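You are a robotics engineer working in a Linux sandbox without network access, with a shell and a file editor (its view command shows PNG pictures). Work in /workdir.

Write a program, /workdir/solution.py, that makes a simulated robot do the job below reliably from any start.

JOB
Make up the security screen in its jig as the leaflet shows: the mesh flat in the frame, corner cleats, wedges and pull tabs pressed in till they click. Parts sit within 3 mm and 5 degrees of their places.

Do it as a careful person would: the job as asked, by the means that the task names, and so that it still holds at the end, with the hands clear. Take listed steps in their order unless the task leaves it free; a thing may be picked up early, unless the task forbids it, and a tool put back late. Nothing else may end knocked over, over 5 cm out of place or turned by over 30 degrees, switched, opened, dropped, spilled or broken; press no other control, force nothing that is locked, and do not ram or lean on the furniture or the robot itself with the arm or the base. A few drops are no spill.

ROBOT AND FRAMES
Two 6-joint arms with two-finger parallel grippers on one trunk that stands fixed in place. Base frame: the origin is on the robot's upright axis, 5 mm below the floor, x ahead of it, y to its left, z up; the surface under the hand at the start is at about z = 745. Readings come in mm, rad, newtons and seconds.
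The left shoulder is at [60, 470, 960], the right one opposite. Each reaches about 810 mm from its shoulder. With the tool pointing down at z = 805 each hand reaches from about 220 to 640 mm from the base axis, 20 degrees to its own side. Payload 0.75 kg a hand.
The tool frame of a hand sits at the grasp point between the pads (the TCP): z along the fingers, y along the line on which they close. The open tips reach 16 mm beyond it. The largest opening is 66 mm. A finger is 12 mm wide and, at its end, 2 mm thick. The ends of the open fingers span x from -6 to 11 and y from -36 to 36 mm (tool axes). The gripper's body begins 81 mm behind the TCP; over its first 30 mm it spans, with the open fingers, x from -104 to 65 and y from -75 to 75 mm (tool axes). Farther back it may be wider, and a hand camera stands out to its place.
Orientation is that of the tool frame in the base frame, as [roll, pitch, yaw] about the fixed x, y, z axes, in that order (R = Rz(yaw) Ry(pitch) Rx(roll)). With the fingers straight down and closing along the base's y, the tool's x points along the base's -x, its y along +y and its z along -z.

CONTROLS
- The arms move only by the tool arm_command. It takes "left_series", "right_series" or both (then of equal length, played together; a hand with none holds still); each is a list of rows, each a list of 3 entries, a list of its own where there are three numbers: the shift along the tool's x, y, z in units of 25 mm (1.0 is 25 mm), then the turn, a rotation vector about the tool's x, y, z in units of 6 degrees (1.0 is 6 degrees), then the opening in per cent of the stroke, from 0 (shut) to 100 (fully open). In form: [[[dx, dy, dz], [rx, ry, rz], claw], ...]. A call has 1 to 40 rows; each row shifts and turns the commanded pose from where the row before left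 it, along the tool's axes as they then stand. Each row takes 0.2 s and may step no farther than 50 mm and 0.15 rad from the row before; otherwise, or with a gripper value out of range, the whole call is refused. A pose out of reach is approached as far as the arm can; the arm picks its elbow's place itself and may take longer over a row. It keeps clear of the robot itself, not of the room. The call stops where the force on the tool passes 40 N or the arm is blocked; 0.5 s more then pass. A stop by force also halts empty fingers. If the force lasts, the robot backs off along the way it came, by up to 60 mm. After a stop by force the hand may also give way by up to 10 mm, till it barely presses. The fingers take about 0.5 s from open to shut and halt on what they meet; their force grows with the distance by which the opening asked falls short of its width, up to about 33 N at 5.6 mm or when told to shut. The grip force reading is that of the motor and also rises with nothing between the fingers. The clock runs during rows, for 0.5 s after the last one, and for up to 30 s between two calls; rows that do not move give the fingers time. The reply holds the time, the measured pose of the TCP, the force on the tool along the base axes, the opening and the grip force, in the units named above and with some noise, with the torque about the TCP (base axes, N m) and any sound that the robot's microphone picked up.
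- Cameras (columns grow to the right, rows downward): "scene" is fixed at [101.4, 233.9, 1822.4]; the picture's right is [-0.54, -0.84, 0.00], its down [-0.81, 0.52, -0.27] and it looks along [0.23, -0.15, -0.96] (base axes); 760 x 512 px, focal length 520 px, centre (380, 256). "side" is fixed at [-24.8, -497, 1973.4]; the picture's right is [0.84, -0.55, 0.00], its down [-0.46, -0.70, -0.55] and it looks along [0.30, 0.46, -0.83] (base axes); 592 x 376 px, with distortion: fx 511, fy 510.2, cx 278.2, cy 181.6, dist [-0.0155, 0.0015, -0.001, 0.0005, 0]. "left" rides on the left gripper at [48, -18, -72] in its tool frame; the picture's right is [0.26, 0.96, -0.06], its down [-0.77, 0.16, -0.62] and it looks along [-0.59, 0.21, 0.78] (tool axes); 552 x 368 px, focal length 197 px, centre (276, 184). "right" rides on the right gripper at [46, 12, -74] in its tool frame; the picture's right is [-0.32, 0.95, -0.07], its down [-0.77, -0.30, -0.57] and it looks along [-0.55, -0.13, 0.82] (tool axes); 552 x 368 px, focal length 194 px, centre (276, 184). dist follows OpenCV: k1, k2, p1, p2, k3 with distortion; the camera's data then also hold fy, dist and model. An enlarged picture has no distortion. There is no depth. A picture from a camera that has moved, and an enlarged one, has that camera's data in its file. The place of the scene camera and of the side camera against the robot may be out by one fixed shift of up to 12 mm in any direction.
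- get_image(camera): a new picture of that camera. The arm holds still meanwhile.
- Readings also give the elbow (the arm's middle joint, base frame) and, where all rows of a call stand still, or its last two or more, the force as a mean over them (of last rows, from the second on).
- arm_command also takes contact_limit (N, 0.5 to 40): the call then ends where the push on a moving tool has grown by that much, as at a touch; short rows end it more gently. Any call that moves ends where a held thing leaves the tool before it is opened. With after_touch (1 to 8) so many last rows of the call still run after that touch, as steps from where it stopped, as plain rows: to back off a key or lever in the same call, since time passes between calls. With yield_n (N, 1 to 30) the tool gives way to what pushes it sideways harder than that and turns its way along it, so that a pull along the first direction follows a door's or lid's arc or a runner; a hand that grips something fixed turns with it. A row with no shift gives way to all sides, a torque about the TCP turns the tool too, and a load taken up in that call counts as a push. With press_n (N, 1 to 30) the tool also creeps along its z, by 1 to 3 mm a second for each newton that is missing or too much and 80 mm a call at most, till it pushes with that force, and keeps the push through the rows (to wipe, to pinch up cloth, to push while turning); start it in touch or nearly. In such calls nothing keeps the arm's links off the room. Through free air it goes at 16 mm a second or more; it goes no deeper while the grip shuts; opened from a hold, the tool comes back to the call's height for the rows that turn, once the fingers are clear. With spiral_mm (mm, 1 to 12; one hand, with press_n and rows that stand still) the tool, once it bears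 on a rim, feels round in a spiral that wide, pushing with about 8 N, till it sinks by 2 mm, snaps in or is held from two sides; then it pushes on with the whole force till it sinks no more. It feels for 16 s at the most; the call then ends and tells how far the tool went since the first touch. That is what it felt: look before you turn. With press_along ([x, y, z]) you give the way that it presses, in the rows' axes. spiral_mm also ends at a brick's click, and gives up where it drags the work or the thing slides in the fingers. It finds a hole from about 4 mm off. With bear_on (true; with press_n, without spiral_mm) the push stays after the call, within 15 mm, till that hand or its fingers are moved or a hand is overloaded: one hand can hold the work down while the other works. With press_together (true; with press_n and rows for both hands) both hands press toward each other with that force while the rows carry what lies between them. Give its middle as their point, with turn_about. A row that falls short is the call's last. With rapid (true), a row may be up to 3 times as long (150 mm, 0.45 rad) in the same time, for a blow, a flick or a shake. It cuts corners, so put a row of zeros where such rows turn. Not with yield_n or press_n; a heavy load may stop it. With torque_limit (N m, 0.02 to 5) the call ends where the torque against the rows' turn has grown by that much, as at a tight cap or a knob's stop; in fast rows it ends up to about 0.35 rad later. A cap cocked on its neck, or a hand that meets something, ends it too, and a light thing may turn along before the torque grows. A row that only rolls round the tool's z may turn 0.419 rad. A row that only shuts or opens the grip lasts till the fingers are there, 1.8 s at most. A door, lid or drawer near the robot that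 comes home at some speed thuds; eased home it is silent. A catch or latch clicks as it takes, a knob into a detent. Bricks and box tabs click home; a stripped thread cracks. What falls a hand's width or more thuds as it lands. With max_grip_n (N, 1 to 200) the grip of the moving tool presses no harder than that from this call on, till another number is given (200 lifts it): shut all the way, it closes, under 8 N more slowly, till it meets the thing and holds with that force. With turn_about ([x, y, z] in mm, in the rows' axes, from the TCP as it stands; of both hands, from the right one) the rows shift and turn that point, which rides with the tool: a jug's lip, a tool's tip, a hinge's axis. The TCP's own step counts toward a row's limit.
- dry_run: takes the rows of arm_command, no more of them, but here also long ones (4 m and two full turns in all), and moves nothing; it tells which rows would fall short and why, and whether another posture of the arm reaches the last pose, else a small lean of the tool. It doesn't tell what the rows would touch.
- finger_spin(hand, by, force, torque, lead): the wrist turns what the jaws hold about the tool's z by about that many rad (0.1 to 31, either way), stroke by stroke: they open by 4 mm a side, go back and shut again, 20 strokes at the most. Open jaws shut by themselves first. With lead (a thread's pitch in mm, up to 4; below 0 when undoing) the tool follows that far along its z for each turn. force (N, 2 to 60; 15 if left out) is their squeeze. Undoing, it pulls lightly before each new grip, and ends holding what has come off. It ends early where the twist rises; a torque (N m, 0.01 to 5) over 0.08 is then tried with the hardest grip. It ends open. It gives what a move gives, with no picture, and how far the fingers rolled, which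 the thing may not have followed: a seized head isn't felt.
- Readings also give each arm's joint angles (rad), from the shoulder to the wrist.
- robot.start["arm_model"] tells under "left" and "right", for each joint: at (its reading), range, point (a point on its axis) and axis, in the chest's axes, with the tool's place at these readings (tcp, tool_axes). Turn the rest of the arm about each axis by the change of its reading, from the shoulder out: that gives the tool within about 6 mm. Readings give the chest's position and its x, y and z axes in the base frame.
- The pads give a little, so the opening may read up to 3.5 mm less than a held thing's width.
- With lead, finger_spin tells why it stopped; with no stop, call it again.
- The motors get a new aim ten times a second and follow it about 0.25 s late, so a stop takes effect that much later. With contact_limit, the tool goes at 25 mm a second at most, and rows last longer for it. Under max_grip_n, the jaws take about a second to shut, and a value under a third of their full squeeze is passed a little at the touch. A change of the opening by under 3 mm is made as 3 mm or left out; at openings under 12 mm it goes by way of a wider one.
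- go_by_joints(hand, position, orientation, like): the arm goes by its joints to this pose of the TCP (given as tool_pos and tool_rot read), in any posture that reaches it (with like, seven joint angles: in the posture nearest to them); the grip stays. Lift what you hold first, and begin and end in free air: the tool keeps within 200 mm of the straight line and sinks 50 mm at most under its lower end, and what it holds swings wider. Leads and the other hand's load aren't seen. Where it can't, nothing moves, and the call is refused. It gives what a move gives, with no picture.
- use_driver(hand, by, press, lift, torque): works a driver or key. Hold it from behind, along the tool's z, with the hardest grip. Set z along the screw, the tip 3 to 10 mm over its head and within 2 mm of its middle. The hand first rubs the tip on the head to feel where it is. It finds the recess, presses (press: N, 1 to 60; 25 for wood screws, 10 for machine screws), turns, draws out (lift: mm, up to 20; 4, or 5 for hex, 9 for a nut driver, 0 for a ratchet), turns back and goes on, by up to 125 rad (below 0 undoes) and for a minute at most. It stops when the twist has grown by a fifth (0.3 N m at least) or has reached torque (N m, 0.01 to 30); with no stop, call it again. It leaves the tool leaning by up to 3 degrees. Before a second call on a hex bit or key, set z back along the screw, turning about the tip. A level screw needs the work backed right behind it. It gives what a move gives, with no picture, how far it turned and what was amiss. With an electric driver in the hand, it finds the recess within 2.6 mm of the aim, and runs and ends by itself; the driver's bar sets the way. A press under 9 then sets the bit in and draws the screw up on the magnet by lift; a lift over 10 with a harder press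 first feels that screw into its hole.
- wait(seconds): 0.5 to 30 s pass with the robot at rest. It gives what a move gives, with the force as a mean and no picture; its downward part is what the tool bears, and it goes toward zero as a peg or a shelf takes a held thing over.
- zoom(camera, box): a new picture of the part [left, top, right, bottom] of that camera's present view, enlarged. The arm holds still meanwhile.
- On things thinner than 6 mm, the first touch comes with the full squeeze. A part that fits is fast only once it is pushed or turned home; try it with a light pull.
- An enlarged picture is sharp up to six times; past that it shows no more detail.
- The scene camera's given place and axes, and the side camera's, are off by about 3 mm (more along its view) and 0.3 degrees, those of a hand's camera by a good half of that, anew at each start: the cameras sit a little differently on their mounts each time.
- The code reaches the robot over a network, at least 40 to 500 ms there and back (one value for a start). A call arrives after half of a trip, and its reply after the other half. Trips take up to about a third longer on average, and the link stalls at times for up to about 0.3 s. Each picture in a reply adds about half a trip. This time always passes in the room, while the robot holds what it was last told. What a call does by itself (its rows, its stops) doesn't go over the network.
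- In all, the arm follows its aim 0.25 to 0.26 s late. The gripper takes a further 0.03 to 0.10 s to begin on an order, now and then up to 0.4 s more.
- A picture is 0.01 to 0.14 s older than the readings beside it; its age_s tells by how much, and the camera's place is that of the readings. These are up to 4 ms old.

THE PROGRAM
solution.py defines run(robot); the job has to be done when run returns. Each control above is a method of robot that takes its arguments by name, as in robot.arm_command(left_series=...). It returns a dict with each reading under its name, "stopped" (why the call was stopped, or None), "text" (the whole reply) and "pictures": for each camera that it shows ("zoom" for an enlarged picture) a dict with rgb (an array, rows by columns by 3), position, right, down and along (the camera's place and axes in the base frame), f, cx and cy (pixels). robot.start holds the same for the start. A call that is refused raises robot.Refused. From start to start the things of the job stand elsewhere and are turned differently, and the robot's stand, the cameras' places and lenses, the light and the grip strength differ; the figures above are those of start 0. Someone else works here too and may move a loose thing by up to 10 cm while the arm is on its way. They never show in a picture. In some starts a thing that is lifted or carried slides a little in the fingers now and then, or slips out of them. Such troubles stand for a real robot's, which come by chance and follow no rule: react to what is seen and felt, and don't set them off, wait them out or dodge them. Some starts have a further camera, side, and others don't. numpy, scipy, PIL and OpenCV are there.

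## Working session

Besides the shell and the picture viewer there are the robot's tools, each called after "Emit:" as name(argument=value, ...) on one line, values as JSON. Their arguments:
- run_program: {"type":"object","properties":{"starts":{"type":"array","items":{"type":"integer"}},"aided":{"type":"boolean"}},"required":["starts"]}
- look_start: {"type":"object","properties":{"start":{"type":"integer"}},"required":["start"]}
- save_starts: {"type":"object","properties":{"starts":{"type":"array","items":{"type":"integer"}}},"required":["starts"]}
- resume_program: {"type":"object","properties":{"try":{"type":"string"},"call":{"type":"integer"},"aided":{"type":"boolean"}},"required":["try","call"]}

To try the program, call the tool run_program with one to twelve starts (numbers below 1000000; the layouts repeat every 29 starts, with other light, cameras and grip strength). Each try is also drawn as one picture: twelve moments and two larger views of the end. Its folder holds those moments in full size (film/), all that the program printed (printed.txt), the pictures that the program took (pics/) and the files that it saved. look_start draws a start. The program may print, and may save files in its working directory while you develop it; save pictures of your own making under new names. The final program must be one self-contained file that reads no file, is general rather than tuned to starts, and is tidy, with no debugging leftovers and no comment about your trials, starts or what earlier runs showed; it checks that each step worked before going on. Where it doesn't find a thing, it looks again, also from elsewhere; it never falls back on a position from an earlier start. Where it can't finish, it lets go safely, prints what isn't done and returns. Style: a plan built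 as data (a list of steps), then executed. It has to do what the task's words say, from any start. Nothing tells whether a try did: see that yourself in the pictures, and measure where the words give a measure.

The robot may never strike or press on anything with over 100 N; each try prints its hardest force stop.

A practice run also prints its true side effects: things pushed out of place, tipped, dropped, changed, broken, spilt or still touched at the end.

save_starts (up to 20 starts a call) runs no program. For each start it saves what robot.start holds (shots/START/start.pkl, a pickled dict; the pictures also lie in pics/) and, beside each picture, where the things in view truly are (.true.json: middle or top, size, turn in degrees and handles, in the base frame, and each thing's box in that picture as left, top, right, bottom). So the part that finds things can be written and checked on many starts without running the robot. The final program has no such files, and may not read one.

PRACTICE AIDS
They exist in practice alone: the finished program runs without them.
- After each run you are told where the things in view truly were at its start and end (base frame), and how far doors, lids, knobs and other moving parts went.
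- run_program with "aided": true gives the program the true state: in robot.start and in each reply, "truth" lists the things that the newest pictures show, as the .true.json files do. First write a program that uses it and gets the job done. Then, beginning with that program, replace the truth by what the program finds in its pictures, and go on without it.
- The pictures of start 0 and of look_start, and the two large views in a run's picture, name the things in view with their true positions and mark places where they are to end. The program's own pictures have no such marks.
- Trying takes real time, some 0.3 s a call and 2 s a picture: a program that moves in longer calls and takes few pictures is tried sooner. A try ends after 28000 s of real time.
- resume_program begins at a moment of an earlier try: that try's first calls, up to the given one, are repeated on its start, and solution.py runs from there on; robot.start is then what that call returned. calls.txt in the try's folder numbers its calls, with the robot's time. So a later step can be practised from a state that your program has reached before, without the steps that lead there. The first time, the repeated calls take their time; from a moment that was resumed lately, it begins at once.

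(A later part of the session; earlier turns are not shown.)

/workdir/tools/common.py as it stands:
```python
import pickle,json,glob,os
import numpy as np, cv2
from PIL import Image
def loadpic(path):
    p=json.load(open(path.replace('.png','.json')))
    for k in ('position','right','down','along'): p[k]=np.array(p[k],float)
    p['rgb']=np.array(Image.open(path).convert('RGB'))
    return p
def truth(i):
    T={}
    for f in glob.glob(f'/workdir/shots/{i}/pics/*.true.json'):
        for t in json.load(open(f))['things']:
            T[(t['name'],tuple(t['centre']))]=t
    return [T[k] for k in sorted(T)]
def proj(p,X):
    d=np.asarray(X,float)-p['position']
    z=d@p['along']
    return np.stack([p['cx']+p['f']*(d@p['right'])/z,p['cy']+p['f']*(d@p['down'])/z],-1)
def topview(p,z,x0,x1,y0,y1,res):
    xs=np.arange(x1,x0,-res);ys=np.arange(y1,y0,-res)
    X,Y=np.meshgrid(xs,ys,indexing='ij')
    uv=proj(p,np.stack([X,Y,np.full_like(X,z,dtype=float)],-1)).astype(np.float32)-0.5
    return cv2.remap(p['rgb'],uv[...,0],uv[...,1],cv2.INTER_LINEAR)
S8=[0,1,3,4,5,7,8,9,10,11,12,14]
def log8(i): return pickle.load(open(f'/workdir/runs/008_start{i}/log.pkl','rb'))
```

```bash
cd /workdir && cmp solution.py dev/solution_040.py && echo same && wc -l solution.py && ls src dev tools && ls runs | tail -14 && cat dev/measure.py && head -c 1500 dev/ends041.txt
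```

```text
same
2417 solution.py
dev:
b2
bench
cap.py
dbg.py
dims.py
dims_bar.py
dims_fing.py
dims_jig.py
dims_rest.py
drop.py
ends040.txt
ends041.txt
env.py
lib0.py
measure.py
mid.py
mk_scenes.py
mk_slid.py
mkbench.py
old_shape.py
rec.py
refind.py
rehearse.py
solution_040.py
start.pkl
t_cal.py
t_change.py
t_draw.py
t_exam.py
t_face.py
t_hand.py
t_like.py
t_like2.py
t_mesh.py
t_mesh9.py
t_phantom.py
t_plan.py
t_push.py
t_refind.py
t_route.py
t_slide.py
t_survey.py
t_survey2.py
t_weave.py
truth0.pkl
truth1.pkl
truth10.pkl
truth11.pkl
truth12.pkl
truth14.pkl
truth3.pkl
truth4.pkl
truth5.pkl
truth7.pkl
truth8.pkl
truth9.pkl
x1.py
x2.py
x3.py
x4.py
x4b.py
x5.py
x6.py

src:
a_geom.py
b_shape.py
c_match.py
d_bench.py
e_kin.py
f_arm.py
g_plan.py
h_work.py

tools:
brief.py
build.py
common.py
dp.py
drags.py
drops.py
ed.py
entry.py
knocks.py
lint.py
low.py
mont.py
moved.py
notes.py
onjig.py
pics.py
presses.py
rep.py
sheet.py
show.py
slips.py
tr.py
tru.py
tumbles.py
widths.py
041_start370
041_start371
042_start372
042_start373
042_start374
042_start375
042_start376
042_start377
042_start384
042_start387
042_start394
042_start395
042_start396
042_start397
import sys, numpy as np
# kind letters: L long bar, S short bar, M mesh, C cleat, W long wedge, w short wedge, T tab;  x y z turn
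NOM={'L':([(0,72),(0,-72)],0),'S':([(102,0),(-102,0)],0),'M':([(0,0)],5.4),
     'C':([(a*95.7,b*65.7) for a in(1,-1) for b in(1,-1)],7),'W':([(0,65.9),(0,-65.9)],7.5),
     'w':([(95.9,0),(-95.9,0)],7.5),'T':([(111.4,0),(-111.4,0)],13.5)}
for line in open(sys.argv[1]):
    name,rest=line.split(':'); P=[(p.split()[0],np.array(p.split()[1:],float)) for p in rest.split(';')]
    bars=[v for k,v in P if k in'LS']; c=np.mean(bars,0)[:3]; S=[v for k,v in P if k=='S']
    d=(S[0]-S[1])[:2]; s=np.linalg.norm(d)/204; a=np.arctan2(d[1],d[0]); R=np.array([[np.cos(a),np.sin(a)],[-np.sin(a),np.cos(a)]])
    side=hi=ang=0; used=set()
    for k,v in P:
        e=np.linalg.norm(np.array(NOM[k][0])*s-R@(v[:2]-c[:2]),axis=1); used.add((k,e.argmin()))
        side=max(side,e.min()); hi=max(hi,abs(v[2]-c[2]-NOM[k][1]*s)); ang=max(ang,abs((v[3]-np.degrees(a)+45)%90-45))
    print(name,'seats filled',len(used),'scale %.3f  worst: sideways %.1f mm, height %.1f mm, turn %.1f deg'%(s,side,hi,ang))
348:L 383 97 764 -85;S 446 205 764 -175;L 527 110 764 95;S 465 2 764 5;M 455 104 769 -85;C 530 14 771 5;W 389 98 771 -85;C 380 193 771 -175;w 446 199 771 -175;T 445 214 778 -175;C 513 205 771 95;W 521 109 771 -85;C 398 2 771 -85;w 464 8 771 -175;T 466 -7 778 5
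352:L 579 15 756 89;S 507 -84 756 -1;L 438 17 756 -91;S 510 116 756 179;M 508 16 761 -91;C 442 -77 763 -91;W 573 15 763 -91;C 575 109 763 89;w 507 -78 763 -1;T 507 -93 769 179;C 445 111 763 179;W 444 17 763 -91;C 572 -79 763 -1;w 510 110 763 -1;T 510 125 769 179
355:L 477 -33 761 -93;S 549 -146 761 -3;L 631 -40 761 87;S 559 73 761 177;M 553 -37 767 -93;C 630 63 769 87;W 625 -40 769 -93;C 488 70 769 177;w 549 -139 769 -3;T 560 83 776 178;C 478 -136 769 -93;W 484 -33 769 87;C 620 -143 769 -3;w 559 66 769 -3;T 549 -156 776 -2
358:L 583 -106 763 90;S 511 -6 763 -180;L 441 -107 763 -90;S 513 -207 763 0;M 511 -107 768 90;C 578 -201 770 0;W 447 -107 770 90;C 577 -12 770 90;w 511 -13 770 -180;T 511 3 776 0;C 446 -13 770 -179;W 577 -106 770 -90;C 447 -202 770 -90;w 513 -201 770 0;T 513 -216 776 0
359:L 443 15 755 -89;S 520 -88 755 1;L 591 18 755 91;S 514 121 755 -179;M 516 17 761 91;C 588 -81 762 1;W 585 18 763 -89;C 446 113 762 -178;w 520 -82 763 -179;T 514 130 769 -179;C 583 116 762 91;W 449 15 763 -89;C 451 -84 762 -89;w 514 114 763 1;T 520 -98 769 1
363:L 530 46 760 92;S 465 -52 760 2;L 394 43 760 -88;S 459 140 760 -178;M 461 45 766 -88;C 527 -44 767 2;W 524 46 768 -88;C 403 -48 767 -89;w 459 134 768 2;T 465 -60 773 2;C 397 
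```

```bash
cd /workdir && cat src/h_work.py | head -420
```

```text
# ---------------------------------------------------------------- the work

PADS = np.array([(x, y, 15.0) for x in (-25, 30) for y in (-15, 15)])
MOST_ROUNDS, MOST_KNOCKS, MOST_SEARCHES = 28, 5, 4
LIGHT_PUSH, FIRM_PUSH = 6.0, 30.0
ON_A_STOP = [shift(0, 3.5 * side, STOP_HEIGHT / 2) @ turn(11 * side * DEG * X, BAR_WIDTH / 2 * Y) for side in SIDES]
NUDGES = [shift((k > 1) * 1.2 * turn(k * 137.5 * DEG * Z)[:3, 0]) for k in range(10)]


def nearest_alike(thing, seat):
    return min(alike(thing.kind, seat), key=lambda pose: stride(pose, thing.pose))


def misfit(thing, seat):
    """How far the thing's corners are from their places at most: sideways, and in height."""
    gaps = apart(thing.pose, nearest_alike(thing, seat), thing.kind.shape.corners)
    return gaps[:2].max(), gaps[2]


def leaning(pose):
    """Whether a part leans too much to one side in this pose to go in by itself."""
    return abs(pose[2, 1]) > np.sin(9 * DEG)


def best_face(sights, thing):
    """The pose of a wedge on the table: the one it has, unless it fits the picture much better on another face."""
    shape, yaw, trials = thing.kind.shape, heading(thing.pose), []
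    poses = [lying(shape, face, *thing.middle[:2], yaw, TABLE_HEIGHT) for face in rolled(0, 49, -49, 90, -90, 180)]
    own = max(poses, key=lambda pose: pose[2, :3] @ thing.pose[2, :3])
    for pose in poses:
        found = match(sights, [Body(shape, pose)], thing.middle, doubt_of((3, 4, 2), (2, 1, 1), turn(yaw * Z)))
        head_start = (pose is own) * (9 if own is poses[0] else 28)
        trials.append((found.score + 150 * found.share + head_start, thing.pose if pose is own else found.motion @ pose))
    return max(trials, key=lambda trial: trial[0])[1]


class Fitter:
    """Carries out the steps of the plan with whichever arm suits."""

    def __init__(self, robot):
        self.bench, self.arms = Bench(robot), [Arm(robot, side) for side in SHOULDERS]
        self.parked, self.calibrated = set(), set()
        self.step = self.move = self.nudges = None
        self.shunned, self.drifts, self.searched = [], {}, False
        self.margins = itertools.cycle((0, 7, -7))  # Jagged edges can look like wires, but not at every enlargement.

    # ---- getting about

    def park(self, arm):
        way = np.sign(SHOULDERS[arm.side][1])
        pose = shift(190, way * 660, 1030) @ turn(way * 0.9 * Z) @ DOWN
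        for _ in range(3 * (arm not in self.parked)):
            arm.stand_off()
            arm.anchor()
            arm.follow(*route(arm, pose, self.bench.bodies(arm.load)))
            if stride(arm.pose, pose) < 120:
                break
        self.parked.add(arm)

    def clear_view(self):
        for arm in self.arms:
            self.park(arm)

    def travel(self, arm, pose):
        for other in self.arms:
            if other is not arm:
                self.park(other)
        arm.adrift |= arm in self.parked  # A stop of the other arm resets this one's command as well.
        self.parked.discard(arm)
        arm.stand_off()
        arm.arrive(pose, route(arm, pose, self.bench.bodies(arm.load)))

    def nearest_arm(self, point):
        return min(self.arms, key=lambda arm: np.linalg.norm(point - SHOULDERS[arm.side]) + 60 * (arm in self.parked))

    # ---- looking

    def survey(self, anew):
        self.clear_view()
        if 'jig' not in self.bench.fixtures:
            self.bench.find_jig()
        self.bench.survey(self.step.kind, anew)

    def surroundings(self, arm, *but):
        if arm.load:
            arm.load.pose = arm.pose @ arm.load_in_tool
        return [arm.fingers, *self.bench.bodies(*but)]

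    def look(self, arm):
        """A picture from the hand, placed by the jig and the parts that are known to sit in it."""
        view, bench = arm.picture(), self.bench
        if np.linalg.norm((arm.pose - bench.jig)[:2, 3]) < 240:
            seated = [thing for thing in bench.things if thing.seated and thing.kind.name != 'mesh']
            landmarks = [bench.fixtures['jig'], *(thing.body for thing in seated)]
            others = [body for body in self.surroundings(arm, *seated) if body is not landmarks[0]]
            arm.calibration.learn(view, arm.camera, arm.pose[:3, 3], landmarks, others, least=0.4)
        return view

    def calibrate(self, arm):
        """Looks at the jig in several postures of the wrist."""
        if arm in self.calibrated:
            return
        x, y = self.bench.jig[:2, 3] - SHOULDERS[arm.side][:2]
        toward = shift(*SHOULDERS[arm.side][:2], self.bench.jig[2, 3]) @ turn(np.arctan2(y, x) * Z)
        near = min(np.hypot(x, y) - 60, 540)
        arm.opening = Arm.STROKE
        postures = ((-60, 0, 110, 20, 0, 0), (0, 50, 85, 25, 15, 60), (-20, -50, 80, 5, -15, -60),
                    (20, 0, 75, 30, -15, 10), (0, 0, 75, 0, 10, 120))
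        for out, aside, up, lean, roll, spin in postures:
            self.travel(arm, toward @ shift(near + out, aside, up) @ turn(DEG * np.array([roll, -lean, 0]))
                        @ turn(spin * DEG * Z) @ DOWN)
            arm.learn_fingers(self.look(arm))
        self.calibrated.add(arm)

    def refind(self, arm, thing):
        """Finds a loose thing with the hand's camera; on the dark frame, only few of its edges show."""
        view = self.bench.prepared(self.look(arm), thing.kind, thing.middle)
        least = (0.18 if self.bench.on_jig(thing.middle) else 0.35) * 0.75 ** self.bench.times_lost(thing)
        others, before = self.surroundings(arm, thing), thing.pose
        seek = functools.partial(arm.calibration.learn, view, arm.camera, thing.middle, [thing.body], others)
        widely = thing.doubt + doubt_of((4, 4, 5), (6, 3, 3), turn(heading(thing.pose) * Z))
        found = seek(thing.doubt, least) or seek(widely, least + 0.12)
        if not found or np.linalg.norm(apply(found.motion, thing.middle) - thing.middle) > 22:
            raise Lost(thing, 'is not where it was')
        thing.pose, thing.merit = found.motion @ thing.pose, max(thing.merit, 2 * found.share)
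        if 'wedge' in thing.kind.name and corners_of(thing.body)[:, 2].min() < TABLE_HEIGHT + 4:
            thing.pose = best_face([(view, others)], thing)
        if np.linalg.norm(rotvec(thing.pose @ inv(before))) > 20 * DEG:
            raise Trouble(f'the {thing.kind.name} lies otherwise than it seemed to')

    def inspect(self, arm, thing):
        """Goes to look at a thing from above."""
        self.calibrate(arm)
        arm.opening = Arm.STROKE
        self.travel(arm, viewpoint(arm, thing.middle, 60))
        self.refind(arm, thing)

    def search(self, kind):
        """The loose parts of a kind; unless the scene camera has made sure of one, the hands look for it."""
        bench = self.bench
        enough, self.searched = 0 if self.searched else SURE, True
        spots = [thing.middle for thing in bench.loose(kind.name) + bench.lost[-1:] + bench.of_kind('board')]
        spots += [bench.jig[:3, 3]] + [(x, y) for y in (500, 300, 100, -100, -300, -480) for x in (330, 540)]
        for x, y, *_ in spots:
            if any(thing.merit >= enough for thing in bench.loose(kind.name)):
                break
            point = np.array([x, y, TABLE_HEIGHT])
            arm = self.nearest_arm(point)
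            if hand_fits(viewpoint(arm, point, 140), 0, bench.bodies()):
                self.calibrate(arm)
                arm.opening = 0
                self.travel(arm, viewpoint(arm, point, 140))
                bench.find(Plan(self.look(arm), bench.beyond_table), kind.name)
        if not bench.loose(kind.name):
            bench.start_over(kind.name)
            raise Trouble(f'no {kind.name} is to be found')
        return bench.loose(kind.name)

    def hard_to_see(self, thing):
        """Against the frame's many lines, the ends of a wedge can't be made out."""
        return 'wedge' in thing.kind.name and self.bench.on_jig(thing.middle)

    def watch_load(self, arm, play=1.0, roll=0.4):
        """Finds where the load sits in the fingers: about where it did, or slid some way along the pads."""
        view, thing = self.look(arm), arm.load
        sights, plain = [(view, self.surroundings(arm, thing))], not self.hard_to_see(thing)
        slide = play if plain else 0.1
        little = doubt_of((0.3 * slide, 0.1 * play, 0.3 * slide), (roll, 0.5 * slide, 0.15 * play), arm.pose)
        guesses = [(thing.pose, little, 7)] + plain * [(thing.pose, little + doubt_of((4, 0, 3), (1, 8, 0), arm.pose), 0)]
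        thing.pose = best_guess(sights, thing.kind.shape, apply(arm.pose, TIP - 4 * Z), guesses)[0]
        arm.load_in_tool = inv(arm.pose) @ thing.pose

    def show_load(self, move):
        """Looks at the load against the bare table."""
        arm = move.arm
        self.travel(arm, shift(40 * Z) @ put_aside(self.bench, move).goal @ inv(arm.load_in_tool))
        self.watch_load(arm, 4.0, 3.0)

    def review(self, arm, thing, seat):
        """Takes a part to be in its seat, unless the picture speaks against that; tells whether the part shows."""
        seat = nearest_alike(thing, seat)
        guesses = [(seat, doubt_of(0.7, (0.5, 0.2, 0.2), seat), 11), (thing.pose, doubt_of(2.0, (2.5, 1.5, 1.5), seat), 0)]
        if 'bar' in thing.kind.name:
            guesses += [(seat @ pose, doubt_of((3, 3, 0.7), (0.7, 0.5, 1.5), seat), 0) for pose in ON_A_STOP]
        sights = [(self.look(arm), self.surroundings(arm, thing))]
        pose, share = best_guess(sights, thing.kind.shape, thing.middle, guesses)
        thing.pose = pose if share > 0.35 else guesses[0][0]
        return share > 0.35

    def watch_sheet(self, thing):
        self.clear_view()
        pose = self.bench.mesh_on_frame(next(self.margins))
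        if pose is None:
            raise Lost(thing, 'is not to be seen on the frame')
        thing.pose = pose

    # ---- handling

    def pick(self, move):
        _, arm, thing, grip, *_ = move
        self.calibrate(arm)
        arm.opening, up = grip.opening, along_pads(thing.pose @ grip.pose)
        scoop = 4 * (Z - up[2] * up)  # Of a rolled hand, the lower finger is to touch first.
        self.travel(arm, shift((grip.depth + 28) * up) @ thing.pose @ grip.pose)
        for _ in range(2):
            self.refind(arm, thing)
            arm.check_reach(thing.pose @ grip.pose, 3.0)
            if apply(thing.pose @ grip.pose, GRIPPER.corners)[:, 2].min() < TABLE_HEIGHT:
                raise Trouble(f'the {thing.kind.name} is tilted too far for this grip')
            arm.settle(shift((grip.depth + 5) * up + scoop) @ thing.pose @ grip.pose, PADS, (1.2, 1.2, 2.0))
        arm.sink((arm.tip - scoop - apply(thing.pose @ grip.pose, TIP))[2] + grip.dig, up)
        arm.grip(0)
        if not -3.5 < arm.width - grip.width < 2:
            self.shunned.append(grip.pose)
            raise Lost(thing, 'was missed by the fingers')
        offset = twist_between(inv(grip.pose), inv(arm.pose) @ thing.pose, TIP) * (1, 0, 1, 1, 1, 0)
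        arm.lift(thing, twisted(inv(grip.pose), offset, TIP), arm.width)
        # Once lifted, a part turns flat to the pads, except for a wedge that they hold across its corners.
        side = max(np.vstack([arm.load_in_tool[:3, :3].T * way for way in SIDES]), key=lambda axis: axis[1])
        wedged = 'wedge' in thing.kind.name and arm.width > grip.width - 0.35
        if side[1] > 0.9 and (not wedged or self.bench.in_board(thing.kind, thing.pose)):
            arm.load_in_tool, side, wedged = turn(np.cross(side, Y), TIP - 3 * Z) @ arm.load_in_tool, Y, False
        self.watch_load(arm, 4.0, 1 + 20 * abs(side[2]))
        if wedged and move.manner == 'seat' and len(self.shunned) < 4:
            raise Trouble(f'the {thing.kind.name} sits askew in the fingers')

    def bring(self, move, height, slack=1.0):
        """Holds the load at this height exactly above its goal."""
        _, arm, thing, *_ = move
        self.travel(arm, shift((height + 18) * Z) @ attitude(move) @ inv(arm.load_in_tool))
        self.watch_load(arm)
        for attempt in range(8):
            place, tolerance = shift(height * Z) @ attitude(move), slack * 1.12 ** attempt * np.array([0.5, 0.5, 1.4])
            arm.settle(place @ inv(arm.load_in_tool), apply(arm.load_in_tool, thing.kind.shape.corners), tolerance)
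            self.watch_load(arm)
            if (apart(thing.pose, place, thing.kind.shape.corners) < 1.5 * tolerance).all():
                return
        raise Trouble(f'the {thing.kind.name} does not come to rest above its place')

    def lower(self, move, beyond=0.0):
        """Lowers the load till it is at its goal beside one of the fingertips."""
        arm = move.arm
        tips = TIP + np.outer(SIDES, arm.width / 2 * Y)
        arm.sink((apply(arm.pose, tips) - apply(move.goal @ inv(arm.load_in_tool), tips))[:, 2].min() + beyond)

    def way_in(self, move):
        """The offset at which the load is lowered, and the slides from there, each with its offset, load and pull.

        A short bar is slid in from outside till it drops behind the stops.  A wedge goes in with the end nearer to
        the fingers first, and is slid till that end butts on its neighbour; if it leans, its foot is slid into the groove.
        """
        entry, aim = np.multiply(self.step.entry, (SIDES[int(apply(move.grip.pose, TIP)[0] > 0)], 1, 1)), attitude(move)
        onward = [(-share * entry * (1, 1, 0), LIGHT_PUSH, 8.0) for share in (0, 0.35, 0.7) if any(entry)]
        if 'wedge' not in self.step.kind:
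            return entry, onward
        if not leaning(aim):
            return entry, [(np.zeros(3), 0.0, 16.0), *onward[1:]]
        lean = (inv(move.goal) @ aim)[1, 2] * Y
        return entry + 6 * lean, [(4 * lean, 0.0, 5.0), (-11 * lean, LIGHT_PUSH, 8.0)]

    def enter(self, move, nudge):
        """Lowers the load into the mouth of its seat, allowing for how the arm has drifted in doing so before."""
        arm, (entry, slides) = move.arm, self.way_in(move)
        aimed = move._replace(goal=shift(-self.drifts[arm]) @ move.goal @ nudge @ shift(entry))
        self.bring(aimed, self.step.height)
        above, shallow = arm.tip, max(apply(inv(arm.load_in_tool) - move.grip.pose, TIP)[2], 0)
        self.lower(aimed, shallow * self.step.clicks)
        self.drifts[arm] = 0.3 * self.drifts[arm] + np.clip(arm.tip - above, -3, 3) * (0.6, 0.6, 0)
        for offset, load, pull in slides:
            pose = attitude(move) @ nudge @ shift(offset) @ inv(arm.load_in_tool)
            arm.drag(pose, load, pull)
            if arm.clicks if self.step.clicks else (arm.tip - apply(pose, TIP))[2] < 2:
                break

    def push_in(self, move, aim):
        """Presses the load into its seat, firmly only if it has entered; tells whether it is about as low as the aim."""
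        _, arm, thing, grip, *_ = move
        wedge = 'wedge' in thing.kind.name
        for force in (LIGHT_PUSH, FIRM_PUSH):
            arm.press(force)
            thing.clicked = self.step.clicks and arm.clicks > 0
            if thing.clicked:
                return True
            self.watch_load(arm, 2.0, 2.0)
            rises = (apply(thing.pose, thing.kind.shape.corners) - apply(aim, thing.kind.shape.corners))[:, 2]
            seen, felt = max(rises.mean(), rises.max() - 3.5), (arm.tip - apply(aim @ grip.pose, TIP))[2]
            height = np.clip(seen, felt - 0.5 if wedge else -np.inf, felt + 4.5)
            if height > 6.6 or not self.step.clicks or wedge and leaning(aim):
                break
        return height < 4.5 + 5 * abs(aim[2, 1]) * wedge

    def stand_up(self, move):
        """Draws a leaning bar up to the stops at its low edge; tips a leaning wedge upright with the lower finger."""
        _, arm, thing, _, goal, _ = move
        lean = thing.pose[:3, 2] * (1, 1, 0)
        if 'bar' in thing.kind.name:
            arm.drag(shift(4 * unit(lean)) @ arm.pose, LIGHT_PUSH, 6.0)
        if 'wedge' in thing.kind.name:
            arm.load, thing.pose = None, shift(4 * Z) @ goal
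            arm.grip(arm.width + 3.5)
            arm.drag(shift(-3 * unit(lean) - 9 * lean) @ arm.pose, 0.0, 6.0)

    def set_down(self, move):
        _, arm, thing, _, goal, _ = move
        shape = thing.kind.shape
        self.bring(move, 6.0, 3.0)
        self.lower(move, 0.8)
        arm.release()
        face = min(thing.kind.faces, key=lambda face: np.linalg.norm((face - goal)[2, :3]))
        floor = corners_of(Body(shape, goal))[:, 2].min()
        thing.pose = lying(shape, face, *thing.middle[:2], heading(thing.pose), floor)
        thing.doubt = doubt_of((2.5, 2.5, 0.7), (2, 1, 3), turn(heading(thing.pose) * Z))

    def touch(self, arm, thing, grip):
        """Sets the fingertips down at the thing; gives how much higher than planned they come to rest."""
        self.calibrate(arm)
        arm.opening, pose = grip.opening, thing.pose @ grip.pose
        self.travel(arm, shift((grip.depth + 25) * Z) @ pose)
        self.look(arm)
        arm.settle(shift((grip.depth + 8) * Z) @ pose, PADS, (1.2, 1.2, 2.0))
        arm.sink((arm.tip - apply(pose, TIP))[2] + grip.dig)
        return (arm.tip - apply(pose, TIP))[2]

    def look_anew_for(self, thing):
        self.bench.things.remove(thing)
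        self.survey(anew=False)

    # ---- the manners of a move

    def relay(self, move):
        self.pick(move)
        self.set_down(move)

    def tumble(self, move):
        """Sets a wedge down on an edge and tips it over onto its next face."""
        _, arm, thing, _, goal, _ = move
        self.pick(move)
        self.bring(move, 6.0, 3.0)
        self.lower(move, 0.8)
        arm.load, way = None, np.cross(Z, goal[:3, 0])
        arm.drag(shift(4 * way) @ arm.pose, 1.5 * LIGHT_PUSH)
        arm.grip(arm.width + 3.5)
        arm.glide(18 * way, 3.0)
        arm.release()
        self.look_anew_for(thing)

    def rescue(self, move):
        """Takes a part as it happens to lie, and lays it where it is plain to see."""
        _, arm, thing, grip, goal, _ = move
        seen = copy.copy(thing)
        if not self.bench.on_jig(thing.middle):
            with contextlib.suppress(Trouble):
                self.inspect(arm, seen)
        thing.pose = shift(seen.middle - thing.middle) @ thing.pose
        self.touch(arm, thing, grip)
        arm.grip(0)
        if arm.width < 4:
            raise Lost(thing, 'was missed by the fingers')
        arm.lift(thing, inv(arm.pose) @ thing.pose, 7.0)
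        self.travel(arm, shift(22 * Z) @ goal @ grip.pose)
        self.lower(move)
        arm.grip(grip.opening)
        arm.release()
        self.look_anew_for(thing)

    def haul(self, move):
        """Drags a thing by its top; gives how much higher than thought that was."""
        _, arm, thing, grip, goal, _ = move
        felt, start = self.touch(arm, thing, grip), arm.pose
        arm.drag(goal @ inv(thing.pose) @ start, LIGHT_PUSH)
        twist = twist_between(start, arm.pose, apply(start, TIP)) * (1, 1, 0, 0, 0, 1)
        thing.pose, way = twisted(thing.pose, twist, apply(start, TIP)), np.linalg.norm(twist[:3])
        thing.doubt = doubt_of((1.5 + way / 8, 1.5 + way / 8, 0.7), (1, 1, 1 + way / 12))
        arm.rise()
        return felt

    def seat(self, move):
        _, arm, thing, _, goal, _ = move
        self.pick(move)
        arm.clicks = 0
        for nudge in itertools.islice(self.nudges, 5):
            if self.hard_to_see(thing):
                self.show_load(move)
            aim = attitude(move)
            self.enter(move, nudge)
            if self.push_in(move, aim):
                break
            arm.glide(15 * Z)
        else:
            raise Trouble(f'the {thing.kind.name} does not go in')
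        if leaning(aim) and not thing.clicked:
            self.stand_up(move)
        arm.release()
        thing.doubt = doubt_of(1.5, (2, 1.5, 1.5), thing.pose)
        if not (thing.clicked or self.review(arm, thing, goal) or self.step.clicks):
            raise Lost(thing, 'is not where it was put')

    def spread(self, move):
        """Takes the mesh by its faces and lays it on the frame, far edge first."""
        _, arm, thing, grip, goal, _ = move
        self.inspect(arm, thing)
        thing.doubt, arm.opening = doubt_of(1.0, 0.7), grip.opening
        outside, under, *tilting = sheet_path(thing.body, grip, False)
        self.travel(arm, outside)
        arm.settle(outside, PADS, (2.0, 2.0, 2.0))
        self.look(arm)
        arm.glide((under - arm.pose)[:3, 3])
        in_tool = inv(grip.pose) @ shift((apply(under, TIP) - arm.tip) * (1, 1, 0) @ thing.pose[:3, :3])
        arm.grip(GAPES[0])
        arm.sweep(tilting, GAPES[1:])
        arm.grip(0)
        arm.lift(thing, in_tool, grip.width)
        self.look(arm)
        outside, *tilting = sheet_path(Body(thing.kind.shape, goal), grip._replace(pose=inv(arm.load_in_tool)), True)
        self.travel(arm, shift(25 * Z) @ tilting[-1])
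        self.look(arm)
        arm.settle(shift(15 * Z) @ tilting[-1], apply(arm.load_in_tool, thing.kind.shape.corners), (1.5, 1.5, 3.0))
        arm.glide((tilting[-1] - arm.pose)[2, 3] * Z)
        arm.load = None
        arm.grip(GAPES[-1])
```

```bash
cd /workdir && cat dev/mk_slid.py; cat dev/env.py; ls dev/b2; cat runs/042_start387/printed.txt | head -40
```

```text
exec(open('/workdir/dev/env.py').read())
import json
out=[]
for d in sorted(glob.glob('/workdir/runs/04[012]_start*'))[int(sys.argv[1])::2]:
    r=os.path.basename(d); b=bench2(int(r.split('start')[1])%29)
    fs=sorted(glob.glob(d+'/pics/*.png'),key=lambda f:int(os.path.basename(f).split('_')[0]))
    f0=fresh_fitter(); mounts={a.side:a.calibration.mount for a in f0.arms}; used=set()
    for f in fs:
        side=f[:-4].split('_')[-1]
        if side not in mounts: continue
        c=json.load(open(f[:-3]+'json')); T=shift(np.array(c['position'])); T[:3,:3]=np.array([c['right'],c['down'],c['along']]).T
        tool=T@inv(mounts[side]); tip=apply(tool,TIP)
        for t in b.things:
            if t in used or not re.search('bar|wedge',t.kind.name): continue
            q=(tip-t.middle)@turn(heading(t.pose)*Z)[:3,:3]
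            if abs(q[0])<t.kind.shape.high[0]+15 and abs(q[1])<28 and 10<q[2]<65:
                used.add(t); v=View(loadpic(f)); w=(36 if 'bar' in t.kind.name else 16)*b.scale+11
                fing=Body(finger_shape(round(w)),v.told@inv(mounts[side]))
                m=match([(v,[])],[fing],apply(fing.pose,TIP),doubt_of(4,3)); fing=Body(fing.shape,m.motion@fing.pose)
                piv=apply(t.pose,t.kind.shape.middle+q[0]*X*np.sign((turn(heading(t.pose)*Z)[:3,0]@t.pose[:3,0])))
                m=match([(v,[fing])],[t.body],piv,doubt_of((9,9,6),3))
                v.pose=inv(m.motion)@v.pose; fing=Body(fing.shape,inv(m.motion)@fing.pose)
                out.append((r,f,t.kind.name,b.things.index(t),v.pose,round(w),fing.pose,m.share))
pickle.dump(out,open('/tmp/slid%s.pkl'%sys.argv[1],'wb')); print(len(out),np.percentile([o[-1] for o in out],(5,25,50,75)))
import sys,glob,pickle,time,os
os.environ.setdefault('OMP_NUM_THREADS','1');os.environ.setdefault('OPENBLAS_NUM_THREADS','1')
sys.path.insert(0,'/workdir/tools')
from common import loadpic,log8,S8,truth,Image
for f in sorted(glob.glob('/workdir/src/*.py')): exec(compile(open(f).read(),f,'exec'))
np.set_printoptions(linewidth=200,suppress=True,precision=2)
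def overlay(view,bodies,others=(),g=0.7,im=None,col=(0,255,255)):
    if im is None: im=np.ascontiguousarray((255*(view.rgb/255.)**g).astype('uint8'))
    e=visible_edges(view,bodies,list(others))
    if len(e.points)==0: return im
    pl,ev=edge_peaks(view,e,3,2); ok=((abs(pl)<1.2*e.blur[:,None])&(ev>.3)).any(1)
    for u,o in zip(view.project(e.points)[0],ok): cv2.circle(im,(int(u[0]*16),int(u[1]*16)),12,col if o else (255,0,0),-1,cv2.LINE_AA,4)
    return im
def sheet(ims,cols=3,w=480,out='/tmp/a.png'):
    h=int(w*ims[0].shape[0]/ims[0].shape[1]); ims=[cv2.resize(i,(w,h),interpolation=cv2.INTER_AREA) for i in ims]
    while len(ims)%cols: ims.append(ims[0]*0)
    Image.fromarray(np.vstack([np.hstack(ims[k:k+cols]) for k in range(0,len(ims),cols)])).save(out)
def label(im,t): cv2.putText(im,t,(4,16),0,.55,(0,0,0),3);cv2.putText(im,t,(4,16),0,.55,(255,255,0),1); return im
def readpose(s,h):
    T=shift(np.array(s[h+'_tool_pos'],float));T[:3,:3]=Rotation.from_euler('xyz',s[h+'_tool_rot']).as_matrix();return T
class FakeScene:
    def __init__(s,i):
        L=log8(i); s.L=L
        s.full=[l for l in L if l[0]=='pic' and l[2]=='full'][0]; s.truth=pickle.load(open('/workdir/dev/truth%d.pkl'%i,'rb')); s.full=s.full[4]
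        T=[l[1]['rgb'].astype('f4') for l in L if l[0]=='tile']; F=cv2.resize(s.full['rgb'].astype('f4'),(2280,1536))
        for k in range(9):
            r=F[k//3*512:][:512,k%3*760:][:,:760]; T[k]=T[k]*np.median((r+1)/(T[k]+1))
        s.big=np.vstack([np.hstack(T[k:k+3]) for k in(0,3,6)]); s.n=0
    def get_image(s,camera): return {'pictures':{'scene':s.full}}
    def zoom(s,camera,box):
        s.n+=1; l,t,r,b=box; k=760/(r-l); p=dict(s.full); p.update(f=p['f']*k,cx=(p['cx']-l)*k,cy=(p['cy']-t)*k)
        M=np.array([[3/k,0,3*l+1.5/k-.5],[0,3/k,3*t+1.5/k-.5]])
        p['rgb']=np.clip(cv2.warpAffine(s.big,M,(760,512),flags=cv2.WARP_INVERSE_MAP|cv2.INTER_CUBIC),0,255).astype('u1')
        return {'pictures':{'zoom':p}}
def loadbench(i):
    s,F,T=pickle.load(open('/workdir/dev/bench/bench%d.pkl'%i,'rb')); b=Bench(None); b.scale=s; b.kinds=part_kinds(s)
    b.fixtures.update({k:Body({'jig':Shape(jig_solids(),s),'leaflet':Shape(leaflet_solids()),'rest':Shape(rest_solids())}[k],v) for k,v in F.items() if k in('jig','leaflet','rest')})
    b.things=[Thing(b.kinds[n],p,doubt_of(1,1)) for n,p in T if abs(p[1,3])<590 or p[1,3]>0]; b.footprints=np.vstack([apply(p,s.corners) for s,p in [b.fixtures['jig']]+[t.body for t in b.things]]); return b
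def topmap(b,extra=(),k=0.36):
    im=np.full((int(760*k),int(1400*k),3),235,'u1'); P=lambda p:np.c_[(700-p[:,1])*k,(900-p[:,0])*k].round().astype('i4')
    for s in SHOULDERS.values():
        for r in (590,700): cv2.circle(im,tuple(int(v) for v in P(s[None])[0]),int(r*k),(150,150,255),1,cv2.LINE_AA)
    for shape,pose in sorted([*b.bodies(),*extra],key=lambda o:o.pose[2,3]):
        cv2.fillConvexPoly(im,cv2.convexHull(P(apply(pose,shape.corners))),[int(c*.85) for c in shape.colours[0]],cv2.LINE_AA)
    return im
def loadlog(r): return pickle.load(open('/workdir/runs/%s/log.pkl'%r,'rb'))
def logpic(L,n):
    c=[l for l in L if l[0]=='call' and l[1]==n][0]; p=dict(list(c[4]['pictures'].values())[0]); p['rgb']=cv2.imdecode(p['rgb'],1); return p
def picnums(L,a,b): return [l[1] for l in L if l[0]=='call' and a<=l[1]<=b and l[2] in('get_image','zoom') and isinstance(l[4],dict)]
def bright(p,g=.7): return np.ascontiguousarray((255*(p['rgb']/255.)**g).astype('u1'))
class Replay:
    def __init__(s,r):
        s.L=loadlog(r); s.S=[l[1] for l in s.L if l[0]=='shapes'][0]; s.cache={}; s.M=[]; n=0
        for l in s.L:
            if l[0]=='call': n=l[1]
            if l[0]=='match': s.M.append((n,l))
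    def shape(s,k):
        if k not in s.cache: s.cache[k]=Shape([Solid(*x) for x in s.S[k][0]],s.S[k][1])
        return s.cache[k]
    def B(s,bs): return [Body(s.shape(k),p.astype(float)) for k,p in bs]
    def args(s,l):
        sights,bodies,pivot,doubt=l[5]; out=[]
        for n,w,pose,o in sights:
            v=View(logpic(s.L,n),pose); out.append((v.woven(w[0]) if w else v,s.B(o)))
        return out,s.B(bodies),pivot,doubt
    def pick(s,who,a=0,b=1e9): return [(n,l) for n,l in s.M if a<=n<=b and re.search(who,l[1])]
    def draw(s,n,l,again=False,k=0,filt=False):
        sights,bodies,pivot,doubt=s.args(l)
        if again: m=match(sights,bodies,pivot,doubt); M,sh=m.motion,m.share
        else: M,sh=twisted(np.eye(4),l[4],pivot),l[2]
        v,o=sights[k]
        return label(overlay(v,[Body(b.shape,M@b.pose) for b in bodies],o,im=np.ascontiguousarray((v.smooth*1.5).clip(0,255).astype('u1')) if filt else None),'%d %s %.2f'%(n,l[1],sh))
class Dummy: pass
def state_at(r,n,L=None):
    """Fitter as saved at the last step end before call n."""
    L=L or loadlog(r); k=0; blob=None
    for l in L:
        if l[0]=='call': k=l[1]
        if l[0]=='state' and k<=n: blob=l[1]
    rb=Dummy(); rb.start=dict([l[1] for l in L if l[0]=='start'][0]); rb.start['pictures']={k:{**p,'rgb':cv2.imdecode(p['rgb'],1)} for k,p in rb.start['pictures'].items()}
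    f=Fitter(rb); src=open('/workdir/dev/dbg.py').read(); exec(src[src.index('def load_state'):src.index('RESUME=')],globals()); load_state(f,blob); return f
def scenes(L): return [l[1] for l in L if l[0]=='call' and l[2]=='get_image' and l[3]['camera']=='scene']
class LogScene:
    """Serves a logged scene picture and the logged zooms that followed it."""
    def __init__(s,L,n):
        s.full=logpic(L,n); s.z=[]; s.hit=s.n=0
        for l in L:
            if l[0]=='call' and l[1]==n: s.truth=l[4].get('truth')
            if l[0]=='call' and l[1]>n:
                if l[2]!='zoom': break
                s.z.append((np.array(l[3]['box']),logpic(L,l[1])))
    def get_image(s,camera): return {'pictures':{'scene':s.full}}
    def zoom(s,camera,box):
        s.n+=1; l,t,r,b=box; m=.12*(r-l); C=[(B[2]-B[0],k) for k,(B,p) in enumerate(s.z) if B[0]<l+1.5*m and B[1]<t+m and B[2]>r-1.5*m and B[3]>b-m]
        if C: s.hit+=1; return {'pictures':{'zoom':s.z[min(C)[1]][1]}}
        k=760/(r-l); p=dict(s.full); p.update(f=p['f']*k,cx=(p['cx']-l)*k,cy=(p['cy']-t)*k)
        p['rgb']=cv2.warpAffine(p['rgb'],np.array([[1/k,0,l+.5/k-.5],[0,1/k,t+.5/k-.5]]),(760,512),flags=cv2.WARP_INVERSE_MAP|cv2.INTER_CUBIC)
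        return {'pictures':{'zoom':p}}
class DirScene(LogScene):
    """Serves a scene picture of a plain try, and the zooms that followed it."""
    def __init__(s,r,n):
        d='/workdir/runs/%s/pics/'%r; s.full=loadpic(d+'%03d_scene.png'%n); s.z=[]; s.hit=s.n=0; k=n+1
        while os.path.exists(d+'%03d_zoom.png'%k):
            p=loadpic(d+'%03d_zoom.png'%k); m=p['f']/s.full['f']; l,t=s.full['cx']-p['cx']/m,s.full['cy']-p['cy']/m; h,w=p['rgb'].shape[:2]
            s.z.append((np.array([l,t,l+w/m,t+h/m]),p)); k+=1
def dirscenes(r): return sorted(int(os.path.basename(f).split('_')[0]) for f in glob.glob('/workdir/runs/%s/pics/*_scene.png'%r))
def fresh_fitter():
    rb=Dummy(); rb.start=pickle.load(open('/workdir/dev/start.pkl','rb')); return Fitter(rb)
def bench2(i):
    s,F,T,fp,bt,con=pickle.load(open('/workdir/dev/b2/%d.pkl'%i,'rb')); b=Bench(None); b.scale=s; b.kinds=part_kinds(s); b.footprints=fp; b.beyond_table=np.unpackbits(bt).reshape(Plan.SIZE)>0
    b.fixtures.update({k:Body({'jig':Shape(jig_solids(),s),'leaflet':Shape(leaflet_solids()),'rest':Shape(rest_solids())}[k],v) for k,v in F.items() if k in('jig','leaflet','rest')})
    b.things=[Thing(b.kinds[n],p,doubt_of(1,1),m) for n,p,m,u in T]; b.latest=Dummy(); b.latest.contrast=con.astype('f4'); return b
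def seat_for(b,step): return b.jig@shift((b.scale-1)*step.place[:3,3])@step.place
def staged(k,n):
    """The first-survey bench of layout k with the first n steps done."""
    b=bench2(k)
    for s in PLAN[:n]:
        L=b.loose(s.kind)
        if L: b.things.remove(L[0])
        t=Thing(b.kinds[s.kind],seat_for(b,s),doubt_of(1,1)); t.seated=True; b.things.append(t)
    return b
def gtxt(T): return 'tip %s z %s y %s'%(apply(T,TIP).round(),T[:3,2].round(2),T[:3,1].round(2))
0.pkl
1.pkl
10.pkl
11.pkl
12.pkl
13.pkl
14.pkl
15.pkl
16.pkl
17.pkl
18.pkl
19.pkl
2.pkl
20.pkl
21.pkl
22.pkl
23.pkl
24.pkl
25.pkl
26.pkl
3.pkl
4.pkl
5.pkl
6.pkl
7.pkl
8.pkl
9.pkl
near right cleat: the cleat does not go in
near right cleat: the cleat does not go in
near right cleat: the cleat does not go in
near right cleat: the cleat does not go in
near right cleat: the cleat does not go in
near right cleat: the right arm did not get where it was sent
near right cleat: the cleat does not go in
near right cleat: the cleat does not go in
near right cleat: the cleat does not go in
near right cleat: the cleat does not go in
near right cleat: the cleat does not go in
Giving up: it has not worked after many attempts.
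Not done: near right cleat, near left cleat, mesh, far long wedge, near long wedge, right short wedge, left short wedge, left pull tab, right pull tab
```

```bash
cd /workdir && sed -i "s|    r=os.path.basename(d); b=bench2(int(r.split('start')\[1\])%29)|    r=os.path.basename(d)\n    if int(r.split('start')[1])%29>26: continue\n    b=bench2(int(r.split('start')[1])%29)|" dev/mk_slid.py && (nohup python3 dev/mk_slid.py 0 >/tmp/s0.txt 2>&1 &) ; (nohup python3 dev/mk_slid.py 1 >/tmp/s1.txt 2>&1 &) ; sed -n '420,$p' src/h_work.py
```

```text
        arm.grip(GAPES[-1])
        arm.sweep(tilting[-2::-1], GAPES[-2::-1])
        self.look(arm)
        arm.glide((outside - tilting[0])[:3, 3])
        arm.glide(30 * Z, 9.0)
        thing.pose, thing.doubt = shift(1.3 * Z) @ goal, doubt_of((5, 5, 1), (1, 1, 3))

    # ---- finishing a part that has been put in

    def press_home(self, thing, seat):
        """Presses on the part where it stands highest, and slides a bar too, till it sits; tells whether it does."""
        spots = top_spots(thing.kind)
        for attempt in range(4):
            aside, high = misfit(thing, seat)
            heard = any(arm.clicks for arm in self.arms)
            if thing.clicked or aside < 2.5 and high < 2.5 and (heard or not self.step.clicks):
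                return True
            if attempt == 3 or aside > (4 if self.step.clicks else 14) or high > 5.5 + thing.kind.shape.radius / 30:
                break
            weighted = [(*spot, cost - apply(thing.pose, spot)[2] / 2) for *spot, cost in spots]
            hold = next(holds(self.arms, [thing.pose], touches(weighted), self.bench.bodies(thing)), None)
            if not hold:
                break
            self.touch(hold.arm, thing, hold.grip)
            pressed = apply(hold.grip.pose, TIP)
            if 'wedge' in thing.kind.name and (hold.arm.tip - apply(seat, pressed))[2] > 7.3:
                raise Lost(thing, 'has fallen over')
            if not self.step.clicks:
                way = apply(nearest_alike(thing, seat) - thing.pose, pressed * (1, 1, 0)) * (1, 1, 0)
                hold.arm.drag(shift(way + 1.5 * unit(way)) @ hold.arm.pose, LIGHT_PUSH)
            thing.clicked = hold.arm.press(FIRM_PUSH + 3 * attempt if self.step.clicks else 2 * LIGHT_PUSH)
            felt = (hold.arm.tip - apply(seat, pressed))[2] > -4
            hold.arm.rise()
            spots = [(*spot, cost + 3 * (np.linalg.norm(spot - pressed) < 10)) for *spot, cost in spots]
            if not (thing.clicked or self.review(hold.arm, thing, seat) or felt):
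                raise Lost(thing, 'is not where it was put')
        return False

    def ease_in(self, thing, seat):
        """Slides the mesh on the frame till it drops into its recess; tells whether it has."""
        if not self.bench.on_jig(thing.middle):
            return False
        fits, aside, ahead, sunk = 0, np.inf, 1, True
        for _ in range(10):
            # A mesh that is caught on the rim by a hair seems to fit, too; a further push takes it in.
            # One that stays a single wire out however it is pushed has had its wires miscounted.
            self.watch_sheet(thing)
            goal = nearest_alike(thing, seat)
            before, aside = aside, misfit(thing, goal)[0]
            fits = fits + 1 if aside < 1.6 and sunk else (fits + 0.35) * (aside < 1.6 + sunk * WIRE_PITCH)
            if fits >= 2:
                return True
            way = np.clip((inv(thing.pose) @ goal)[:3, 3], -0.5, 0.5) * (2, 2, 0)
            ahead = -2 if ahead > 0 and aside > max(before - 1, 3) else 1  # A leading edge that catches is relieved.
            spots = [(*spot, cost - ahead * (spot @ way) / 60) for *spot, cost in top_spots(thing.kind)]
            hold = next(holds(self.arms, [thing.pose], touches(spots, 45), self.bench.bodies(thing)), None)
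            if not hold:
                break
            twist = twist_between(thing.pose, goal @ shift(1.5 * way)) * (1, 1, 0, 0, 0, 1)
            sunk = self.haul(Move(0, hold.arm, thing, hold.grip, twisted(thing.pose, twist), 'haul')) < 1
        raise Trouble('the mesh does not drop into its recess')

    # ---- the steps

    def advance(self):
        """Does the next thing that the step needs; tells whether the step is done."""
        bench, step = self.bench, self.step
        seat = bench.jig @ shift((bench.scale - 1) * step.place[:3, 3]) @ step.place
        things = self.search(bench.kinds[step.kind])
        things = [thing for thing in things if bench.on_jig(thing.middle)] or things
        things = [thing for thing in things if thing.merit >= SURE] or things
        for thing in things:
            if step.finish(self, thing, seat):
                thing.pose, thing.seated = nearest_alike(thing, seat), True
                return True
        self.move = step.choose(bench, self.arms, things, seat, self.shunned)
        if not self.move:
            if bench.on_jig(things[0].middle):
                raise Lost(things[0], 'lies awry on the jig')
            self.inspect(self.nearest_arm(things[0].middle), things[0])
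            raise Trouble(f'no hand can take the {step.kind} as it lies')
        if self.move.manner == 'haul':
            self.inspect(self.move.arm, self.move.thing)
        getattr(self, self.move.manner)(self.move)
        return False

    def free_hands(self):
        """Lays down what the hands hold, and lifts them clear."""
        for arm in set(self.arms) - self.parked:
            with contextlib.suppress(Trouble):
                if arm.load:
                    arm.glide(20 * Z)
                    self.set_down(put_aside(self.bench, self.move))
            if arm.load:
                corners = corners_of(Body(arm.load.kind.shape, arm.pose @ arm.load_in_tool))
                arm.sink(max((corners[:, 2] - self.bench.floor_under(corners, arm.load)).min(), 1))
                self.bench.lose(arm.load)
            arm.release()

    def carry_out(self, step):
        """Works at the step till it has been checked as done; after trouble, it begins again with a new look."""
        self.step, self.move, self.shunned, self.nudges = step, None, [], itertools.cycle(NUDGES)
        self.drifts, self.searched, troubled = dict.fromkeys(self.arms, np.zeros(3)), False, False
        for arm in self.arms:
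            arm.clicks = arm.knocks = 0
        for rounds in range(MOST_ROUNDS):
            try:
                if troubled:
                    self.free_hands()
                if troubled or not rounds:
                    self.survey(anew=not rounds)
                troubled = False
                if self.advance():
                    return
            except Trouble as trouble:
                print(f'{step.title}: {trouble}')
                troubled = True
                if isinstance(trouble, Lost):
                    self.bench.lose(trouble.thing)
                if self.move:
                    self.shunned.append(self.move.grip.pose)
            if sum(arm.knocks for arm in self.arms) >= MOST_KNOCKS:
                raise Trouble('the arms keep meeting something')
            if self.bench.vain_searches[step.kind] >= MOST_SEARCHES:
                break
        raise Trouble('it has not worked after many attempts')


# ---------------------------------------------------------------- the plan

# place: in the jig's frame; entry: the offset from it at which the part is lowered, from this height, to be slid home.
Step = namedtuple('Step', 'title kind place clicks choose finish height entry',
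                  defaults=(False, part_move, Fitter.press_home, 13.0, (0, 0, 0)))
NEAR, RIGHT, FAR, LEFT = range(4)


def frame_side(side, inward=0.0, up=0.0, along=0.0):
    """A pose on one side of the frame, in the jig's frame."""
    half, reach = (FRAME_LONG, FRAME_SHORT)[::SIDES[side % 2]]
    return turn(side * np.pi / 2 * Z) @ shift(along * half, inward - reach, up)


PLAN = [
    Step('far long bar', 'long bar', frame_side(FAR)),
    Step('near long bar', 'long bar', frame_side(NEAR)),
    Step('left short bar', 'short bar', frame_side(LEFT), entry=(0, -4, 6)),
    Step('right short bar', 'short bar', frame_side(RIGHT), entry=(0, -4, 6)),
    Step('far left cleat', 'cleat', frame_side(LEFT, 0, 6.2, -1), clicks=True),
    Step('far right cleat', 'cleat', frame_side(FAR, 0, 6.2, -1), clicks=True),
    Step('near right cleat', 'cleat', frame_side(RIGHT, 0, 6.2, -1), clicks=True),
    Step('near left cleat', 'cleat', frame_side(NEAR, 0, 6.2, -1), clicks=True),
    Step('mesh', 'mesh', shift(BAR_LEDGE * Z), choose=sheet_move, finish=Fitter.ease_in),
    Step('far long wedge', 'long wedge', frame_side(FAR, 24.1, 7), clicks=True, entry=(4.5, 0, 4)),
    Step('near long wedge', 'long wedge', frame_side(NEAR, 24.1, 7), clicks=True, entry=(4.5, 0, 4)),
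    Step('right short wedge', 'short wedge', frame_side(RIGHT, 24.1, 7), clicks=True, entry=(4.5, 0, 4)),
    Step('left short wedge', 'short wedge', frame_side(LEFT, 24.1, 7), clicks=True, entry=(4.5, 0, 4)),
    Step('left pull tab', 'tab', frame_side(LEFT, 8.6, 6.2), clicks=True, height=20.0),
    Step('right pull tab', 'tab', frame_side(RIGHT, 8.6, 6.2), clicks=True, height=20.0),
]


def run(robot):
    fitter, done = Fitter(robot), 0
    try:
        for step in PLAN:
            fitter.carry_out(step)
            done += 1
    except (Trouble, robot.Refused) as trouble:
        print(f'Giving up: {trouble}.')
    with contextlib.suppress(Trouble, robot.Refused):
        fitter.free_hands()
        fitter.clear_view()
    print('Not done: ' + ', '.join(step.title for step in PLAN[done:]) if PLAN[done:] else 'The screen is made up.')
```

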